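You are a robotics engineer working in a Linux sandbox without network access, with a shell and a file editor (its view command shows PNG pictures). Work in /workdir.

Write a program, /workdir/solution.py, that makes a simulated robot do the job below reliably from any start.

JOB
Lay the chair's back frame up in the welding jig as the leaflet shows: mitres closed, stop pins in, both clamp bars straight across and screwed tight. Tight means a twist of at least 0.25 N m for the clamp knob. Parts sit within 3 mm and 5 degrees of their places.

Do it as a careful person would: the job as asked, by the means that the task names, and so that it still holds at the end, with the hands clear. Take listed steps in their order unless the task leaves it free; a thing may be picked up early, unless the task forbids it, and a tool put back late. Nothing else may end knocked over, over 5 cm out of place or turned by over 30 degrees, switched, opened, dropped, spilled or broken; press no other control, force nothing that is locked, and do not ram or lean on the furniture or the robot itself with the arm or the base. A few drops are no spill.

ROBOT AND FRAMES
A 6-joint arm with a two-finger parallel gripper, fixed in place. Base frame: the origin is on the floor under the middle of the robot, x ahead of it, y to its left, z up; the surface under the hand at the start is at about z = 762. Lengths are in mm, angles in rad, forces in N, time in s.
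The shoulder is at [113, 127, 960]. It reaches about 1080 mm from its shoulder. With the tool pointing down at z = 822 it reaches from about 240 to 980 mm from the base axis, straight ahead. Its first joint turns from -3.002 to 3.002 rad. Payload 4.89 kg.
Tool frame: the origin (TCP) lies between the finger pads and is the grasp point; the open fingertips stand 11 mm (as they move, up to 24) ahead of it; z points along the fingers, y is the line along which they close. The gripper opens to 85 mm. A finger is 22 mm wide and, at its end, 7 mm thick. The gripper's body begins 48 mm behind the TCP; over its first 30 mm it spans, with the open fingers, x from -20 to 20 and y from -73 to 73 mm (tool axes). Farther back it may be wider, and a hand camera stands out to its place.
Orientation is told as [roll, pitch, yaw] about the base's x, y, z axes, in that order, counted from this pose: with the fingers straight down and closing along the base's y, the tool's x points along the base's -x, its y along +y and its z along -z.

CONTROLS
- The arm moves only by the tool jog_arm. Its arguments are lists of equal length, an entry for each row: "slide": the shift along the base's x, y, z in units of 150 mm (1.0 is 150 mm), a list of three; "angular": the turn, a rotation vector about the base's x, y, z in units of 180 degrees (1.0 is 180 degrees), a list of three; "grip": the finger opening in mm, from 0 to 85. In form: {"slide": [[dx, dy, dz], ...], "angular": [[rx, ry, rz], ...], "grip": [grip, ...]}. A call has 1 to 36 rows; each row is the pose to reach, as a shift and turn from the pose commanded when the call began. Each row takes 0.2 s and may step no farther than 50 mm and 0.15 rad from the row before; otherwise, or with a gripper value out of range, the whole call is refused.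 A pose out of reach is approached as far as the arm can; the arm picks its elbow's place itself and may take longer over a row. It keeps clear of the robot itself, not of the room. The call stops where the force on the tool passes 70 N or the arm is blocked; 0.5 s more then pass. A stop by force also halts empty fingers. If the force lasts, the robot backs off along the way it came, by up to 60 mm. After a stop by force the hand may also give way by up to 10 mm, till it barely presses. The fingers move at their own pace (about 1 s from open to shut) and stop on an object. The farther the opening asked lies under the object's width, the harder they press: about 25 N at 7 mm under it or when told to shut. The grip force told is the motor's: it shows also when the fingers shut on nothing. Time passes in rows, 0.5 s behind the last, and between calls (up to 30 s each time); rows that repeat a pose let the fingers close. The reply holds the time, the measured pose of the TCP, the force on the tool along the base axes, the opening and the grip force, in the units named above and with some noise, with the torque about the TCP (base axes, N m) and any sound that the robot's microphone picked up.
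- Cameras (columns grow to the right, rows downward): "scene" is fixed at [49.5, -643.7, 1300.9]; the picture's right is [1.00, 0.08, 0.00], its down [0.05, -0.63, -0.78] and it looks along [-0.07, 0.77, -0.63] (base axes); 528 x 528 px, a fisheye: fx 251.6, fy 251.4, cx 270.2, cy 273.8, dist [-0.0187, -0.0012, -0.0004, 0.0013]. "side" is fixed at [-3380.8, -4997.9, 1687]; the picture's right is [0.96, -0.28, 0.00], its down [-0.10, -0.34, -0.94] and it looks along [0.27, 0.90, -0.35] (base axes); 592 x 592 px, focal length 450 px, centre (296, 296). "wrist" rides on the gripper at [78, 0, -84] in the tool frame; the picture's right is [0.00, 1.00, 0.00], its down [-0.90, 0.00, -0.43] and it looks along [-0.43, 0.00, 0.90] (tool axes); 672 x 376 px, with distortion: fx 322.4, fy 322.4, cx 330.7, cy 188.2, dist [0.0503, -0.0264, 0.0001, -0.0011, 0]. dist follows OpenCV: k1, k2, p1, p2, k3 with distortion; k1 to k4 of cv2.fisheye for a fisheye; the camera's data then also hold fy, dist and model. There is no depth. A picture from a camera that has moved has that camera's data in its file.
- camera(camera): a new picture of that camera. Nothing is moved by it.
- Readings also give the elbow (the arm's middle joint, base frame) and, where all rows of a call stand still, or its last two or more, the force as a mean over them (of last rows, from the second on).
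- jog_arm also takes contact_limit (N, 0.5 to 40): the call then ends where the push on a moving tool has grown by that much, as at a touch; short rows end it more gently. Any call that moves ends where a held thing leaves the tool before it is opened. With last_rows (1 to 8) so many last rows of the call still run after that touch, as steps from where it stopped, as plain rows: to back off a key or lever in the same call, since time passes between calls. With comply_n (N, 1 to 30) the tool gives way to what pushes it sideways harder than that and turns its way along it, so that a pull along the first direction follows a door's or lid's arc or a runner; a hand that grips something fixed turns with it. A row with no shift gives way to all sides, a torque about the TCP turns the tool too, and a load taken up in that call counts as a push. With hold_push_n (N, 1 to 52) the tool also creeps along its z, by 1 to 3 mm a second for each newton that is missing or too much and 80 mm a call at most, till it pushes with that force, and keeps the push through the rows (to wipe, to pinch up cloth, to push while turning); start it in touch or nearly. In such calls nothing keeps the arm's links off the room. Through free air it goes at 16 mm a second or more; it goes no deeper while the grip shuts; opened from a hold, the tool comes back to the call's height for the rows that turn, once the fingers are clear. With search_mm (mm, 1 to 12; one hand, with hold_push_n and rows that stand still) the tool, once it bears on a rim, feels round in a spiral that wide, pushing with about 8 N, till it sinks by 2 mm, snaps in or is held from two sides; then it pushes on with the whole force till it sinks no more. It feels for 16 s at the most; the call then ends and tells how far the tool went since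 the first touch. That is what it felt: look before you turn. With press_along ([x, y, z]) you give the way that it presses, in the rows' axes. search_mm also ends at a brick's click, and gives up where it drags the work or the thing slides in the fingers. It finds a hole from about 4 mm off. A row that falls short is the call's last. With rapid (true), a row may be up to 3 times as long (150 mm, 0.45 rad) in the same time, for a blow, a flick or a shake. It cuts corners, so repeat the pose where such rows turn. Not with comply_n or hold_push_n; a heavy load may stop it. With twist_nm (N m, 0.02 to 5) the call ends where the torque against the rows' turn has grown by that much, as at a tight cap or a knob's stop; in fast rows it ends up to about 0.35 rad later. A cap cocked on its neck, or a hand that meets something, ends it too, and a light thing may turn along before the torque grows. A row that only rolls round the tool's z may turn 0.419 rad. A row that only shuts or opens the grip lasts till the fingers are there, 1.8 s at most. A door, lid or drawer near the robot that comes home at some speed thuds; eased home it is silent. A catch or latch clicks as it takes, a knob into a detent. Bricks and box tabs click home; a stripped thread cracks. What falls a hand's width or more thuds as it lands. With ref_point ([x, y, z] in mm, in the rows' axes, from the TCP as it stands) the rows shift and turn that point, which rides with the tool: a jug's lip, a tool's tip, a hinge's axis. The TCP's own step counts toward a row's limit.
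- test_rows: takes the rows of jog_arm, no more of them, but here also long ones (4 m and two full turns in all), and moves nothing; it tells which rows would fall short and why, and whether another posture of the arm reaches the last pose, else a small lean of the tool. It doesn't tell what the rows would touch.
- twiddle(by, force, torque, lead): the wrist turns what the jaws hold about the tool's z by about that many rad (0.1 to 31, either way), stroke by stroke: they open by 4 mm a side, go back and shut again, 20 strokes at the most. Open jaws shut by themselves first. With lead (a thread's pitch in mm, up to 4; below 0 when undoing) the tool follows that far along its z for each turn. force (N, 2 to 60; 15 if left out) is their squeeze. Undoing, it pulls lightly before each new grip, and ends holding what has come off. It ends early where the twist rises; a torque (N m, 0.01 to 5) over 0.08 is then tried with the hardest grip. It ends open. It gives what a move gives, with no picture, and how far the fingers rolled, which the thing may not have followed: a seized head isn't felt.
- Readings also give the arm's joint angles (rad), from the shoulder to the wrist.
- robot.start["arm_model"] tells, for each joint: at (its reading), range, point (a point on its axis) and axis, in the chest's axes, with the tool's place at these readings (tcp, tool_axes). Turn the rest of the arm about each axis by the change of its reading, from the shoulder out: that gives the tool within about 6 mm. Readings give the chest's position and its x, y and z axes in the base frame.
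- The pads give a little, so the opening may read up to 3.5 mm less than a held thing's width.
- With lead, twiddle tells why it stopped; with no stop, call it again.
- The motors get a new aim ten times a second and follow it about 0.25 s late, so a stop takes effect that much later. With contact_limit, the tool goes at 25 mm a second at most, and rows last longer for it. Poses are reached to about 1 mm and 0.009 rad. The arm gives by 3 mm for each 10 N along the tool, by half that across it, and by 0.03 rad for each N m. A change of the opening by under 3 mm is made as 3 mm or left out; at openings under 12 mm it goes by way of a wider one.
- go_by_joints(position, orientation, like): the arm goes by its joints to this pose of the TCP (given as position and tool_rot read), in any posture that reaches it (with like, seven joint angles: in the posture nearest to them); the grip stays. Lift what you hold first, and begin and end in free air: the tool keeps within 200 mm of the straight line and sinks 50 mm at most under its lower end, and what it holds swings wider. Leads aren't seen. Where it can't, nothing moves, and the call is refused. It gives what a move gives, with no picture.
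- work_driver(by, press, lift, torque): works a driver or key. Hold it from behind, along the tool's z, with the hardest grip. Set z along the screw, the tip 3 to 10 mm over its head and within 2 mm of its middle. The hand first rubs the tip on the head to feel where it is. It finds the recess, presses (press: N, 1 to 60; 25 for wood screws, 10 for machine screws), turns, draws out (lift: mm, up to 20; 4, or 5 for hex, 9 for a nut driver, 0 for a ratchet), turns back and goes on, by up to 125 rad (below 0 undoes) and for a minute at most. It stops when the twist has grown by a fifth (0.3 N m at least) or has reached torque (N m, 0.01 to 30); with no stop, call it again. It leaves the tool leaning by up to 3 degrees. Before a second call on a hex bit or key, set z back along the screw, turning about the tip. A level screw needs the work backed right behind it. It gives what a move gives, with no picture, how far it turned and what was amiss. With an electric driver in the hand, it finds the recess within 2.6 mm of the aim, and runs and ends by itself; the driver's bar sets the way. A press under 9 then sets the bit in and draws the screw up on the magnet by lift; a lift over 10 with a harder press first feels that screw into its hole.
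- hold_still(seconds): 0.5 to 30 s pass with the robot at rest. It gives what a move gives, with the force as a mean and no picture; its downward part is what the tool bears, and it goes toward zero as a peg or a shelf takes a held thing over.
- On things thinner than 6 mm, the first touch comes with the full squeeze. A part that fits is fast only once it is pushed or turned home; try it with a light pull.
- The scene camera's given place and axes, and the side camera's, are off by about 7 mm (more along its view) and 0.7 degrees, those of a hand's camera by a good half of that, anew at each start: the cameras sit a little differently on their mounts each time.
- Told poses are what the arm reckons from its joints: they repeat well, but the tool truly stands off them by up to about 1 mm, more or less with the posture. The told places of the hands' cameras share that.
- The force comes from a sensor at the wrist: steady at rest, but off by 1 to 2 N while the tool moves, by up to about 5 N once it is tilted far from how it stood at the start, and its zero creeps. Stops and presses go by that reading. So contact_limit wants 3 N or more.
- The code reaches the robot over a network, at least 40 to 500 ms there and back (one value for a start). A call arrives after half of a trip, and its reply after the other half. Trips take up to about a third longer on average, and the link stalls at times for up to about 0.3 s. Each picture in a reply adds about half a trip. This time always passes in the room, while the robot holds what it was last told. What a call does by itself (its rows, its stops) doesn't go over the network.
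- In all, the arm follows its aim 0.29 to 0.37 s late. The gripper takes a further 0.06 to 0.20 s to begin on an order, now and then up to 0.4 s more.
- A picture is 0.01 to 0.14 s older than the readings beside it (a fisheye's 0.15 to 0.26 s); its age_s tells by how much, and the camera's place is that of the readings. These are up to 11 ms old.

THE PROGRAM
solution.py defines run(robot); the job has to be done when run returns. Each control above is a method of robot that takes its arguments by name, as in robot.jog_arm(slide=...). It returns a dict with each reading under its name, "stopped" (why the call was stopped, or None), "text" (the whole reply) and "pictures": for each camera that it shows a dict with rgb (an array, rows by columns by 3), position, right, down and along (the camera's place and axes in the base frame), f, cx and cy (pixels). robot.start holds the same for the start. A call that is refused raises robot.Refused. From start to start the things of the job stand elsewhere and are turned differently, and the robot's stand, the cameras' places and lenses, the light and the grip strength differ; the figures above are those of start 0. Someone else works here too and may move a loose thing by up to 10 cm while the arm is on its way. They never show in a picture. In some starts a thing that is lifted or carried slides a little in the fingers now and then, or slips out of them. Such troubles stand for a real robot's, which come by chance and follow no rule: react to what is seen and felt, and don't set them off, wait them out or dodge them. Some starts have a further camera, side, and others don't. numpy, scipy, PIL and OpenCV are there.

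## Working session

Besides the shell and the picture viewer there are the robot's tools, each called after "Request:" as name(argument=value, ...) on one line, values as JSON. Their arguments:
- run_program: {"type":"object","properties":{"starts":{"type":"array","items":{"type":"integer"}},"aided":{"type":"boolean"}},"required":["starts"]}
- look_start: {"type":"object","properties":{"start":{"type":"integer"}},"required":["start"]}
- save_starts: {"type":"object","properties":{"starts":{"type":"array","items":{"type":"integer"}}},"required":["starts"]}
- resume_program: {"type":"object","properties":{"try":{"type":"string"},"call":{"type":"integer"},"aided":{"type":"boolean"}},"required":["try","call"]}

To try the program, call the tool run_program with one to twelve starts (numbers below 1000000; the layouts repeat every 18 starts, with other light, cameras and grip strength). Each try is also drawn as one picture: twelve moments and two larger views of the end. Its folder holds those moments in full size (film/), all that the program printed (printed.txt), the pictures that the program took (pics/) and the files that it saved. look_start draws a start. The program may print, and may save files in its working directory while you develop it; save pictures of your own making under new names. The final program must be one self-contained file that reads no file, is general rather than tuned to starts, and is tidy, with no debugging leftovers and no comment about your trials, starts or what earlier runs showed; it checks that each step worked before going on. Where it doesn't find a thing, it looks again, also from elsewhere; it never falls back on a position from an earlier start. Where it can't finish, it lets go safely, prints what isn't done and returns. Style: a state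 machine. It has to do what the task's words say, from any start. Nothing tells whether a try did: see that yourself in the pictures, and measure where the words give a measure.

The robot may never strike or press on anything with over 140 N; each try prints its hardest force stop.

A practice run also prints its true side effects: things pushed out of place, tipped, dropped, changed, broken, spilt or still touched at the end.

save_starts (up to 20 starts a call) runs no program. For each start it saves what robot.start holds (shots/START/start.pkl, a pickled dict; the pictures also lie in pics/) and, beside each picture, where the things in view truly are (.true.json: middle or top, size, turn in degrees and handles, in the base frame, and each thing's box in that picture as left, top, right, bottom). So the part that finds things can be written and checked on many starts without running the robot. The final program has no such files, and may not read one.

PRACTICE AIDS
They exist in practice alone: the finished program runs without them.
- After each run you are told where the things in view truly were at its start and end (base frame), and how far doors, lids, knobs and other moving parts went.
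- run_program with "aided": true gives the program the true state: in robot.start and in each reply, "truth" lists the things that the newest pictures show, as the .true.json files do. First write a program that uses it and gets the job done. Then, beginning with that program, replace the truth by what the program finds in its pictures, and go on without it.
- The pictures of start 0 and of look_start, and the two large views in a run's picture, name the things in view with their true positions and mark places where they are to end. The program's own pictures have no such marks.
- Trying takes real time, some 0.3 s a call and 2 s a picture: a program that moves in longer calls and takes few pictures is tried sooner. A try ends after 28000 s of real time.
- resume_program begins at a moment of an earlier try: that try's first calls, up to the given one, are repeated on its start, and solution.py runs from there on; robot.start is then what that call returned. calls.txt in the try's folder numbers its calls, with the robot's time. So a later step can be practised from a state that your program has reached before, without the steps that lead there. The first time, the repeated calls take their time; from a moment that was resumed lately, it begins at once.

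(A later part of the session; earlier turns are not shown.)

```bash
cd /workdir && cat src/60_plan.py; cat dev/lib.py dev/rec.py mk.sh
```

```text
# ------------------------------------------------------------------ planning

ROBOT_BODY = Shape([np.vstack([circle(215, z, 16) for z in (-260, 110)])], spacing=14.0)
WIDE_BERTH = {LEAFLET: 7.0, ROBOT_BODY: 7.0}
RELEASE_GAP = 7.0


class Room:
    """The room that some things leave to the hand, above the bench."""

    def __init__(self, arm, jig, things):
        self.arm, self.jig = arm, jig
        self.bench = jig[2, 3] + TABLE
        things = [*things, Thing(ROBOT_BODY, shift(*arm.shoulder))]
        self.points = np.vstack([mapped(thing.pose, thing.shape.skin) for thing in things])
        self.berths = np.concatenate([np.full(len(thing.shape.skin), WIDE_BERTH.get(thing.shape, 0.0)) for thing in things])

    def clearance(self, thing, farthest=15.0):
        """How near the thing comes to any other; the bench is left out."""
        corners = mapped(thing.pose, thing.shape.corners)
        near = np.flatnonzero(self.points[:, 2] > corners[:, 2].min() - farthest - 7)
        for axis in (0, 1):
            near = near[np.abs(self.points[near, axis] - (corners[:, axis].max() + corners[:, axis].min()) / 2)
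                        < np.ptp(corners[:, axis]) / 2 + farthest + 7]
        return (thing.distance(self.points[near]) - self.berths[near]).min(initial=farthest)

    def admits(self, pose, opening, margin, load=None):
        """Whether the arm reaches a pose, with the hand and its load that far from everything."""
        posture = self.arm.posture(pose)
        if posture is None or posture[2][2] < self.bench + 95:
            return False
        movers = [Thing(hand_shape(round(opening)), pose)] + ([Thing(load.shape, pose @ load.pose)] if load else [])
        return all(mover.lowest > self.bench + min(margin + 1, 6) and self.clearance(mover) >= margin for mover in movers)

    def lifted(self, pose, opening, load, height):
        """The pose, raised till hand and load are that high over the jig's plate."""
        lowest = min([Thing(hand_shape(round(opening)), pose).lowest]
                     + ([Thing(load.shape, pose @ load.pose).lowest] if load else []))
        return raised(pose, max(0.0, self.jig[2, 3] + height - lowest))

    def route(self, start, end, opening, load=None):
        """Corner poses of a free way up from start, across, and down to end, or None."""
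        def at(position, pose):
            return shift(*(position - pose[:3, 3])) @ pose

        for height in (42, 82, 130, 190, 270):
            first, last = (self.lifted(pose, opening, load, height) for pose in (start, end))
            level = max(first[2, 3], last[2, 3])
            ways = [[first, last]]
            for x, y in itertools.product((self.jig[0, 3] - 20, self.jig[0, 3] + 90), (first[1, 3], last[1, 3])):
                via = np.array([x, y, level])
                ways += [[first, at(via, first), last], [first, at(via, last), last], [first, at(via, first), at(via, last), last]]
            for way in ways:
                poses = [pose for here, there in zip(way, way[1:]) for pose in self.arm.line(here, there, 14, 0.055)]
                if all(map(self.arm.posture, [first] + poses)) and all(
                        self.admits(pose, opening, 8, load) for pose in poses[::4] + poses):
                    return way + [end]
        return None


@dataclass
class Grip:
    """The hand's pose on a part, and the opening with which it gets there."""
    pose: np.ndarray
    opening: float
    cost: float


def closing_lines(part):
    """The directions along which the fingers can close on a part."""
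    axes = part.pose[:3, :3]
    if part.shape is KNOB:
        lines = circle(1, 0, 10) @ axes.T
    elif part.shape is PIN and abs(axes[2, 2]) > 0.95:
        lines = circle(1, 0, 24) @ axes.T
    elif part.shape is PIN:
        lines = unit(np.cross(axes[:, 2], [UP, -UP]))
    else:
        lines = np.vstack([axes.T[1:], -axes.T[1:]])
    return lines[np.abs(lines[:, 2]) < 0.72]


def grips_on(part, arm, offsets, depths):
    """All the ways in which the arm could take a part, the best first."""
    width = HANDLING[part.shape].width
    grips = []
    for line, lean in itertools.product(closing_lines(part), np.arange(-1.1, 1.11, 0.1)):
        down = unit(line * line[2] - UP)
        square = np.eye(4)
        square[:3, :3] = np.c_[np.cross(line, down), line, down]
        for (rank, offset), depth in itertools.product(enumerate(offsets), depths):
            pose = shift(*part.position) @ square @ shift(-offset) @ turn(y=lean) @ shift(z=depth - fingertip(width))
            posture = arm.posture(pose)
            if posture:
                cost = 0.35 * rank + 0.25 * (depths[0] - depth) + 7 * abs(lean) + 0.2 * abs(posture[1])
                grips += [Grip(pose, width + gap, cost + extra) for gap, extra in ((17, 0), (11, 0.6), (6, 1.8))]
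    return sorted(grips, key=lambda grip: grip.cost)


@dataclass
class Move:
    """A plan to take a part and put it at a goal. Without a slot, that is only to get at it better."""
    part: "Thing"
    grip: Grip
    goal: np.ndarray
    slot: Slot = None
    dragged: bool = False


def plan_lift(part, goals, with_part, without_part, most_lean):
    """The best grip that lifts a part to one of the goals, as (grip, goal), or None."""
    arm, handling = with_part.arm, HANDLING[part.shape]
    failures = 0
    for grip in grips_on(part, arm, handling.offsets, handling.depths):
        load = Thing(part.shape, inverse(grip.pose) @ part.pose)
        ends = [(end, goal) for goal in goals for end in [goal @ inverse(load.pose)] if lean_of(end) <= most_lean]
        if not ends or not all(with_part.admits(raised(grip.pose, height), grip.opening, 1.5) for height in (0, 20, 50, 80)):
            continue
        ends = [(end, goal, posture[1]) for end, goal in ends for posture in [arm.posture(end)] if posture]
        for end, goal, _ in sorted(ends, key=lambda option: abs(option[2])):
            if without_part.admits(end, handling.width + RELEASE_GAP, 1.5):
                if without_part.route(grip.pose, without_part.lifted(end, handling.width, load, 66), handling.width, load):
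                    return grip, goal
                failures += 1
                if failures > 5:
                    return None
    return None
import glob,pickle,sys,time,json
for f in sorted(glob.glob('/workdir/src/[0-9]*.py')): exec(compile(open(f).read(),f,'exec'))
np.set_printoptions(precision=2,suppress=True,linewidth=170)
class FakeEye(Eye):
    def __init__(s): Eye.__init__(s,None)
def load(run):
    f=glob.glob(f'/workdir/runs/{run}*/log.pkl')[0]
    return pickle.load(open(f,'rb'))
def views_of(log,eye):
    V=[]; op=85; last=None
    for k,(n,kw,r) in enumerate(log):
        if not isinstance(r,dict): continue
        op=r.get('grip_width',op)
        if 'position' in r: last=r
        if n=='camera' and 'wrist' in r['pictures']:
            v=View(r['pictures']['wrist'],tcp(last),op,eye); v.call=k; v.truth=r.get('truth'); v.opening=op; V.append(v)
    return V
def show(ims,cols=3,name='sheet',maxw=2016):
    ims=[np.clip(i,0,255).astype(np.uint8) for i in ims]
    while len(ims)%cols: ims.append(ims[0]*0)
    M=np.vstack([np.hstack(ims[j:j+cols]) for j in range(0,len(ims),cols)])
    if M.shape[1]>maxw: M=cv2.resize(M,None,fx=maxw/M.shape[1],fy=maxw/M.shape[1],interpolation=cv2.INTER_AREA)
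    cv2.imwrite(f'/workdir/pics/{name}.png',M[...,::-1])
def dots(im,px,col,k=1,r=0):
    for p in px:
        x,y=int(round((p[0]+.5)*k-.5)),int(round((p[1]+.5)*k-.5))
        if 0<=x<im.shape[1] and 0<=y<im.shape[0]: im[max(y-r,0):y+r+1,max(x-r,0):x+r+1]=col
def calibrated(run,n=11):
    log=load(run); eye=FakeEye(); V=views_of(log,eye)
    jig=calibrate(eye,V[:n],spot_jig(V[:1],762)); balance_colours(eye,V[:n],jig)
    return log,eye,V,jig
def crop(v,p,half=45,k=4,raw=None):
    c=v.pixels(mapped(inverse(v.camera),[p]))[0]; x0,y0=int(c[0])-half,int(c[1])-half
    M=np.float32([[k,0,-x0*k+(k-1)/2],[0,k,-y0*k+(k-1)/2]])
    return cv2.warpAffine(v.rgb if raw is None else raw,M,(2*half*k,2*half*k),flags=cv2.INTER_CUBIC),np.array([x0,y0])
def truths(log):
    T={}
    for n,kw,r in log:
        if isinstance(r,dict):
            for t in r.get('truth') or []: T[(t['name'],round(t['centre'][0]/5),round(t['centre'][1]/5))]=t
    return list(T.values())
def survey_runs():
    return sorted([r.split('/')[-1] for r in glob.glob('/workdir/runs/00[89]_*')+glob.glob('/workdir/runs/010_*')],key=lambda s:int(s.split('start')[1]))
def load(run):
    f=(glob.glob(f'/workdir/runs/{run}/log.pkl')+glob.glob(f'/workdir/runs/{run}*/log.pkl'))[0]
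    return pickle.load(open(f,'rb'))
NAME={id(SIDE_TUBE):'long side tube',id(RAIL):'mitred top rail',id(RUNG):'short rung',id(BAR):'clamp bar',id(PIN):'stop pin',id(KNOB):'clamp knob',id(PIN_BLOCK):'pin block',id(LEAFLET):'leaflet'}
def overlay(fit,view,centre=None,half=60,k=3,pose=None):
    if centre is None:
        im=cv2.resize(view.rgb,None,fx=k,fy=k,interpolation=cv2.INTER_CUBIC); o=np.zeros(2)
    else: im,o=crop(view,centre,half,k)
    for v,i,n,f,c in fit.matches:
        if v is view and len(i):
            at=v.project(mapped(fit.place(fit.parameters,v) if pose is None else pose,fit.edges[i,0]))
            c=c>0.1; good=c&(abs(((at-f)*n).sum(1))<1)
            dots(im,at[good]-o,(0,255,0),k); dots(im,at[~good]-o,(255,0,0),k); dots(im,f[c&~good]-o,(255,255,0),k)
    return im

def tcp(r):
    P=shift(*r['position']); P[:3,:3]=Rotation.from_euler('xyz',r['tool_rot']).as_matrix(); return P@TOOL_DOWN
def calibrated(run,n=11):
    log=load(run); eye=FakeEye(); V=views_of(log,eye)
    b=reading_offset(V[:n]); eye.bias=b
    for v in V: v.hand=shift(*b)@v.hand
    jig=calibrate(eye,V[:n],spot_jig(V[:1],762)); balance_colours(eye,V[:n],jig)
    return log,eye,V,jig

class Recorder:
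    def __init__(s,robot):
        s._r=robot; s.start=robot.start; s.Refused=robot.Refused; s.log=[('start',{},robot.start)]
    def __getattr__(s,name):
        f=getattr(s._r,name)
        def call(**kw):
            try: r=f(**kw)
            except s.Refused as e:
                s.log.append((name,kw,e.args)); raise
            s.log.append((name,kw,r)); return r
        return call
_inner_run=run
def run(robot):
    import pickle
    rec=Recorder(robot)
    try: _inner_run(rec)
    finally: pickle.dump(rec.log,open('log.pkl','wb'))
#!/bin/bash
# usage: mk.sh [extra files]  -> solution.py = src/* + extras
cd /workdir; cat src/[0-9]*.py "$@" > solution.py; python3 -m py_compile solution.py && wc -l solution.py
```

```bash
cd /workdir && cat dev/e2.py dev/e3.py dev/t14.py dev/t15.py; cat dump.py; ls runs; ls runs/011_start9; python3 dump.py | head -60
```

```text
SURVEY = [
    (0, 0, 430, 0.0, 0.4), (0, -380, 400, 0.0, 0.4), (280, -430, 400, -0.5, 0.3), (200, -130, 380, 0.0, 0.4),
    (200, 130, 380, 0.0, 0.4), (280, 430, 400, 0.5, 0.3), (0, 380, 400, 0.0, 0.4),
    (0, 130, 300, 1.9, 0.0), (0, 0, 280, 0.0, -0.15), (0, -130, 300, -1.9, 0.0),
]

def view_pose(arm, eye, target, distance, yaw, pitch, above=0.1):
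    for p in np.arange(pitch, -0.7, -0.1):
        pose = eye.pose_to_see(target, distance, yaw, p, above)
        if arm.posture(pose):
            return pose

def run(robot):
    arm = Arm(robot); eye = Eye(arm)
    arm.grip = 85
    truth = {}
    def look():
        r = robot.camera(camera='wrist')
        for t in r.get('truth') or []:
            truth[(t['name'], round(t['centre'][0] / 5), round(t['centre'][1] / 5))] = t
        return View(r['pictures']['wrist'], arm.opening, eye)
    arm.go(shift(z=1130 - arm.aim[2, 3]) @ arm.aim)
    arm.go(tool_pose((600, -30, 1130), 0, 0.25))
    v = look()
    jig = spot_jig([v], 762)
    views = [v]
    for x, y, d, yaw, pitch in SURVEY:
        pose = view_pose(arm, eye, mapped(jig, (x, y, 0)), d, heading(jig) + yaw, pitch)
        ok = arm.go(pose, 45)
        if not ok: print('short', x, y)
        views.append(look())
    jig, fit = calibrate(eye, views, jig)
    print('jig', jig[:3, 3].round(1), (1000 * rotation_between(np.eye(4), jig)).round(1), 'mount', eye.mount[:3, 3].round(1), (1000 * rotation_between(np.eye(4), eye.mount)).round(1), fit.agreement)

SURVEY = [
    (0, 0, 430, 0.0, 0.4), (0, -380, 400, 0.0, 0.4), (280, -430, 400, -0.5, 0.3), (200, -130, 380, 0.0, 0.4),
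    (200, 130, 380, 0.0, 0.4), (280, 430, 400, 0.5, 0.3), (0, 380, 400, 0.0, 0.4),
    (0, 130, 300, 1.9, 0.0), (0, 0, 280, 0.0, -0.15), (0, -130, 300, -1.9, 0.0),
]

def view_pose(arm, eye, target, distance, yaw, pitch, above=0.1):
    for p in np.arange(pitch, -0.7, -0.1):
        pose = eye.pose_to_see(target, distance, yaw, p, above)
        if arm.posture(pose):
            return pose

def run(robot):
    arm = Arm(robot); eye = Eye(arm)
    arm.grip = 85
    truth = {}
    def look():
        r = robot.camera(camera='wrist')
        for t in r.get('truth') or []:
            truth[(t['name'], round(t['centre'][0] / 5), round(t['centre'][1] / 5))] = t
        return View(r['pictures']['wrist'], arm.opening, eye)
    arm.go(shift(z=1130 - arm.aim[2, 3]) @ arm.aim)
    arm.go(tool_pose((600, -30, 1130), 0, 0.25))
    v = look()
    jig = spot_jig([v], 762)
    views = [v]
    for x, y, d, yaw, pitch in SURVEY:
        pose = view_pose(arm, eye, mapped(jig, (x, y, 0)), d, heading(jig) + yaw, pitch)
        ok = arm.go(pose, 45)
        if not ok: print('short', x, y)
        views.append(look())
    jig, fit = calibrate(eye, views, jig)
    print('jig', jig[:3, 3].round(1), (1000 * rotation_between(np.eye(4), jig)).round(1), 'mount', eye.mount[:3, 3].round(1), (1000 * rotation_between(np.eye(4), eye.mount)).round(1), fit.agreement)

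    jig0 = jig
    T = [mapped(inverse(jig), p) for p in [(637, -315, 750), (514, -311, 766), (390, -338, 751), (655, -468, 760)]] + [(0, -70, 45), (0, 90, 45), (117.5, -250.3, 0), (-117.5, -250.3, 0)]
    for t in T:
        for d, yaw, pitch in [(210, 0, 0.25), (200, 1.5, -0.35), (200, -1.5, -0.35)]:
            pose = eye.pose_to_see(mapped(jig, t), d, yaw, pitch, 0.12)
            if pose[2, 3] < 860: pose = eye.pose_to_see(mapped(jig, t), d + 1.3 * (860 - pose[2, 3]), yaw, pitch, 0.12)
            if not arm.posture(pose): print('skip', t, yaw); continue
            arm.go(shift(z=max(0, 900 - arm.aim[2, 3])) @ arm.aim, settle=0)
            arm.go(shift(z=max(0, 900 - pose[2, 3])) @ pose, settle=0)
            arm.go(pose); look()
from lib import *
W={}
for r in survey_runs():
    log,eye,V,jig=calibrated(r)
    plate=Thing(PLATE,jig)
    ch=Chart(V,jig@shift(130,0,TABLE),(400,690),[plate.screen(0)]); ch.keep_to_bench()
    leaf=find_leaflet(ch); ch.screens.append(leaf.screen(6)); ch.layers={}
    th=find_parts(ch,[s.shape for s in SLOTS]+[PIN_BLOCK],[])
    W[r]=(jig,log[0][2],[(NAME[id(t.shape)],t.pose) for t in th+[leaf]]); print(len(th),eye.bias,end=' ')
    for k in ('pictures','truth'): W[r][1].pop(k,None)
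pickle.dump(W,open('worlds.pkl','wb'))
from lib import *
W=pickle.load(open('worlds.pkl','rb')); SH={NAME[id(s)]:s for s in (SIDE_TUBE,RAIL,RUNG,BAR,PIN,KNOB,PIN_BLOCK,LEAFLET)}
class R: pass
for r in [list(W)[i] for i in eval(sys.argv[1])]:
    jig,start,th=W[r]; rb=R(); rb.start=start; arm=Arm(rb); th=[Thing(SH[n],P) for n,P in th]; fixed=[Thing(JIG,jig),Thing(PLATE,jig)]
    out=[]; t0=time.time(); done=[]
    for slot in SLOTS:
        for p in [t for t in th if t.shape is slot.shape and t not in done]:
            H=HANDLING[p.shape]
            res=plan_lift(p,[jig@slot.pose@t for t in H.twins],Room(arm,jig,fixed+th),Room(arm,jig,fixed+[t for t in th if t is not p]),H.most_lean)
            if res:
                g,goal=res; held=inverse(g.pose)@p.pose
                if g.cost>1: out.append('%s c%.1f lean%.1f/%.1f op%d x%d z%d'%(slot.name,g.cost,lean_of(g.pose),lean_of(goal@inverse(held)),g.opening,held[0,3],held[2,3]))
                p.pose=goal; done.append(p); break
        else: out.append('!!!'+slot.name)
    print(r,'%.0fs'%(time.time()-t0),'; '.join(out))
import json,pickle,glob,sys
import numpy as np
s=pickle.load(open('shots/0/start.pkl','rb'))
for k,v in s.items():
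    if k=='pictures':
        for n,p in v.items(): print(n,{a:(b if a!='rgb' else b.shape) for a,b in p.items()})
    else: print(k,repr(v))
for i in range(18):
    s=pickle.load(open(f'shots/{i}/start.pkl','rb'))
    print('== start',i,s['position'],s['tool_rot'],s['chest position'] if 'chest position' in s else '', s['arm_model']['joints'][0] if 'joints' in s['arm_model'] else '')
    seen=set()
    for f in glob.glob(f'shots/{i}/pics/*.true.json'):
        for t in json.load(open(f))['things']:
            key=(t['name'],tuple(t['centre']))
            if key in seen: continue
            seen.add(key)
            print('  ',t['name'],t['centre'],t['size'],t['yaw'],t['tilt'],t['foot_top_z'],{k:v for k,v in t.items() if k not in('name','centre','size','yaw','tilt','foot_top_z','box')})
002_start0
003_start0
004_start0
005_start0
006_start0
007_start0
008_start0
009_start1
009_start2
009_start3
009_start4
009_start5
009_start6
009_start7
009_start8
009_start9
010_start10
010_start11
010_start12
010_start13
010_start14
010_start15
010_start16
010_start17
011_start9
calls.txt
film
film.png
log.pkl
pics
printed.txt
solution.py
stopped None
text 't: 0.0\nposition: [596.4, -78.1, 1031.5]\ntool_rot: [0.0, 0.0, 0.0]\nft_force: [0.0, 0.0, 0.0]\nwrist_torque: [0.0, 0.0, 0.0]\ngrip_width: 85.1\nfinger_force: 0.1\njoint angles: [-0.394, 0.115, 0.0, 1.737, 1.852, 1.571, -0.394]\nelbow: [108.0, -12.1, 1381.9]\nchest position: [-0.0, 0.1, 960.0]\nchest axes: [[1.0, 0.0, 0.0], [0.0, 1.0, 0.0], [0.0, 0.0, 1.0]]'
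t 0.0
position [596.4, -78.1, 1031.5]
tool_rot [0.0, 0.0, 0.0]
ft_force [0.0, 0.0, 0.0]
wrist_torque [0.0, 0.0, 0.0]
grip_width 85.1
finger_force 0.1
joint angles [-0.394, 0.115, 0.0, 1.737, 1.852, 1.571, -0.394]
elbow [108.0, -12.1, 1381.9]
chest position [-0.0, 0.1, 960.0]
chest axes [[1.0, 0.0, 0.0], [0.0, 1.0, 0.0], [0.0, 0.0, 1.0]]
scene {'position': array([  49.5, -643.7, 1300.9]), 'right': array([0.9965, 0.0836, 0.    ]), 'down': array([ 0.0525, -0.6265, -0.7776]), 'along': array([-0.065 ,  0.7749, -0.6287]), 'f': 251.6, 'cx': 270.2, 'cy': 273.8, 'fy': 251.4, 'dist': array([-0.0187, -0.0012, -0.0004,  0.0013]), 'model': 'fisheye', 'age_s': 0.191, 'rgb': (528, 528, 3)}
wrist {'position': array([ 519.3,  -77.9, 1115. ]), 'right': array([0.0011, 1.    , 0.0012]), 'down': array([ 0.9028, -0.0015,  0.4299]), 'along': array([ 4.299e-01,  6.000e-04, -9.028e-01]), 'f': 322.4, 'cx': 330.7, 'cy': 188.2, 'fy': 322.4, 'dist': array([ 0.0503, -0.0264,  0.0001, -0.0011,  0.    ]), 'model': 'radial', 'age_s': 0.135, 'rgb': (376, 672, 3)}
side {'position': array([-3380.8, -4997.9,  1687. ]), 'right': array([ 0.9587, -0.2843,  0.    ]), 'down': array([-0.0999, -0.3367, -0.9363]), 'along': array([ 0.2662,  0.8976, -0.3512]), 'f': 449.5, 'cx': 296.0, 'cy': 296.0, 'age_s': 0.112, 'rgb': (592, 592, 3)}
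arm_model {'at': [-0.39427, 0.11484, 0.0, 1.73678, 1.85127, 1.5708, -0.39427], 'range': [[-2.96706, 2.96706], [-1.65806, 1.95477], [0.0, 0.0], [0.03491, 2.86234], [-1.15192, 4.76475], [-2.96706, 2.96706], [-3.05433, 3.05433]], 'point': [[60.0, 0.0, 0.0], [113.0, 127.4, 0.0], [113.0, 127.4, 0.0], [107.6, -12.2, 422.2], [455.4, -156.9, 313.5], [504.2, -39.7, 313.5], [596.5, -78.1, 213.5]], 'axis': [[0.0, 0.0, 1.0], [0.3842, 0.9233, 0.0], [0.0, 0.0, 0.0], [0.3842, 0.9233, 0.0], [-0.3842, -0.9233, 0.0], [-0.9233, 0.3842, 0.0004], [-0.0003, 0.0002, -1.0]], 'slides': [False, False, False, False, False, False, False], 'tcp': [596.4, -78.1, 71.5], 'tool_axes': [[-1.0, 0.0, 0.0003], [0.0, 1.0, 0.0002], [-0.0003, 0.0002, -1.0]]}
== start 0 [596.4, -78.1, 1031.5] [0.0, 0.0, 0.0] [-0.0, 0.1, 960.0] 
   long side tube [763.0, 306.0, 752.0] [479.0, 25.0, 25.0] 3.0 0 [740.0, 765.0] {}
   long side tube [790.0, 201.0, 752.0] [479.0, 25.0, 25.0] -8.0 180 [740.0, 765.0] {}
   mitred top rail [589.0, -406.0, 752.0] [258.0, 25.0, 25.0] 173.0 0 [740.0, 765.0] {}
   short rung [857.0, 13.0, 752.0] [208.0, 25.0, 25.0] -71.0 0 [740.0, 765.0] {}
   short rung [844.0, -275.0, 752.0] [208.0, 25.0, 25.0] -76.0 0 [740.0, 765.0] {}
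   short rung [558.0, -478.0, 752.0] [208.0, 25.0, 25.0] -7.0 0 [740.0, 765.0] {}
   stop pin [914.0, -500.0, 766.0] [20.0, 20.0, 52.0] -150.0 0 [740.0, 792.0] {}
   clamp bar [585.0, 390.0, 750.0] [270.0, 25.0, 20.0] -166.0 0 [740.0, 760.0] {}
   clamp bar [600.0, -537.0, 750.0] [270.0, 25.0, 20.0] -180.0 0 [740.0, 760.0] {}
   clamp knob [772.0, 388.0, 751.0] [37.0, 35.0, 22.0] 166.0 0 [740.0, 762.0] {}
   clamp knob [679.0, -597.0, 751.0] [37.0, 35.0, 22.0] 119.0 0 [740.0, 762.0] {}
== start 1 [409.2, -186.0, 1076.8] [-0.002, 0.0, -0.002] [0.1, -0.0, 959.9] 
   long side tube [655.0, 480.0, 752.0] [479.0, 25.0, 25.0] -3.0 0 [740.0, 765.0] {}
   long side tube [647.0, 403.0, 752.0] [479.0, 25.0, 25.0] -2.0 180 [740.0, 765.0] {}
   mitred top rail [581.0, -190.0, 752.0] [258.0, 25.0, 25.0] 0.0 0 [740.0, 765.0] {}
   short rung [807.0, 196.0, 752.0] [208.0, 25.0, 25.0] -88.0 0 [740.0, 765.0] {}
   short rung [763.0, -73.0, 752.0] [208.0, 25.0, 25.0] 95.0 0 [740.0, 765.0] {}
   short rung [530.0, -282.0, 752.0] [208.0, 25.0, 25.0] -12.0 0 [740.0, 765.0] {}
   stop pin [854.0, -334.0, 766.0] [20.0, 20.0, 52.0] 7.0 0 [740.0, 792.0] {}
   clamp bar [609.0, 603.0, 750.0] [270.0, 25.0, 20.0] 153.0 0 [740.0, 760.0] {}
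   stop pin [891.0, -325.0, 766.0] [20.0, 20.0, 52.0] 92.0 0 [740.0, 792.0] {}
   clamp bar [639.0, -409.0, 750.0] [270.0, 25.0, 20.0] -161.0 0 [740.0, 760.0] {}
   clamp knob [811.0, 627.0, 751.0] [37.0, 35.0, 22.0] 26.0 0 [740.0, 762.0] {}
   clamp knob [873.0, -194.0, 751.0] [37.0, 35.0, 22.0] -121.0 0 [740.0, 762.0] {}
== start 2 [448.1, -320.6, 1092.1] [0.002, 0.0, 0.002] [0.1, -0.0, 960.0] 
   long side tube [799.0, 510.0, 752.0] [479.0, 25.0, 25.0] 180.0 0 [740.0, 765.0] {}
   long side tube [688.0, 306.0, 752.0] [479.0, 25.0, 25.0] -8.0 180 [740.0, 765.0] {}
   mitred top rail [614.0, -318.0, 752.0] [258.0, 25.0, 25.0] 3.0 0 [740.0, 765.0] {}
   short rung [832.0, 130.0, 752.0] [208.0, 25.0, 25.0] -98.0 0 [740.0, 765.0] {}
   short rung [842.0, -110.0, 752.0] [208.0, 25.0, 25.0] -91.0 0 [740.0, 765.0] {}
   short rung [626.0, -538.0, 752.0] [208.0, 25.0, 25.0] 172.0 0 [740.0, 765.0] {}
   clamp bar [593.0, 390.0, 750.0] [270.0, 25.0, 20.0] -2.0 0 [740.0, 760.0] {}
   stop pin [803.0, -123.0, 766.0] [20.0, 20.0, 52.0] -5.0 0 [740.0, 792.0] {}
   clamp bar [614.0, -417.0, 750.0] [270.0, 25.0, 20.0] -17.0 0 [740.0, 760.0] {}
   clamp knob [842.0, -506.0, 751.0] [37.0, 35.0, 22.0] 64.0 0 [740.0, 762.0] {}
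== start 3 [422.6, 205.0, 1047.2] [0.0, 0.0, 0.0] [-0.1, -0.2, 960.0] 
   long side tube [757.0, 384.0, 752.0] [479.0, 25.0, 25.0] -3.0 0 [740.0, 765.0] {}
   long side tube [760.0, 306.0, 752.0] [479.0, 25.0, 25.0] -7.0 180 [740.0, 765.0] {}
   mitred top rail [647.0, -300.0, 752.0] [258.0, 25.0, 25.0] 6.0 0 [740.0, 765.0] {}
   short rung [848.0, 124.0, 752.0] [208.0, 25.0, 25.0] -75.0 0 [740.0, 765.0] {}
   short rung [846.0, -154.0, 752.0] [208.0, 25.0, 25.0] -86.0 0 [740.0, 765.0] {}
   short rung [770.0, -502.0, 752.0] [208.0, 25.0, 25.0] 9.0 0 [740.0, 765.0] {}Traceback (most recent call last):
  File "/workdir/dump.py", line 17, in <module>
    print('  ',t['name'],t['centre'],t['size'],t['yaw'],t['tilt'],t['foot_top_z'],{k:v for k,v in t.items() if k not in('name','centre','size','yaw','tilt','foot_top_z','box')})
    ~~~~~^^^^^^^^^^^^^^^^^^^^^^^^^^^^^^^^^^^^^^^^^^^^^^^^^^^^^^^^^^^^^^^^^^^^^^^^^^^^^^^^^^^^^^^^^^^^^^^^^^^^^^^^^^^^^^^^^^^^^^^^^^^^^^^^^^^^^^^^^^^^^^^^^^^^^^^^^^^^^^^^^^^^^^^^
BrokenPipeError: [Errno 32] Broken pipe
```

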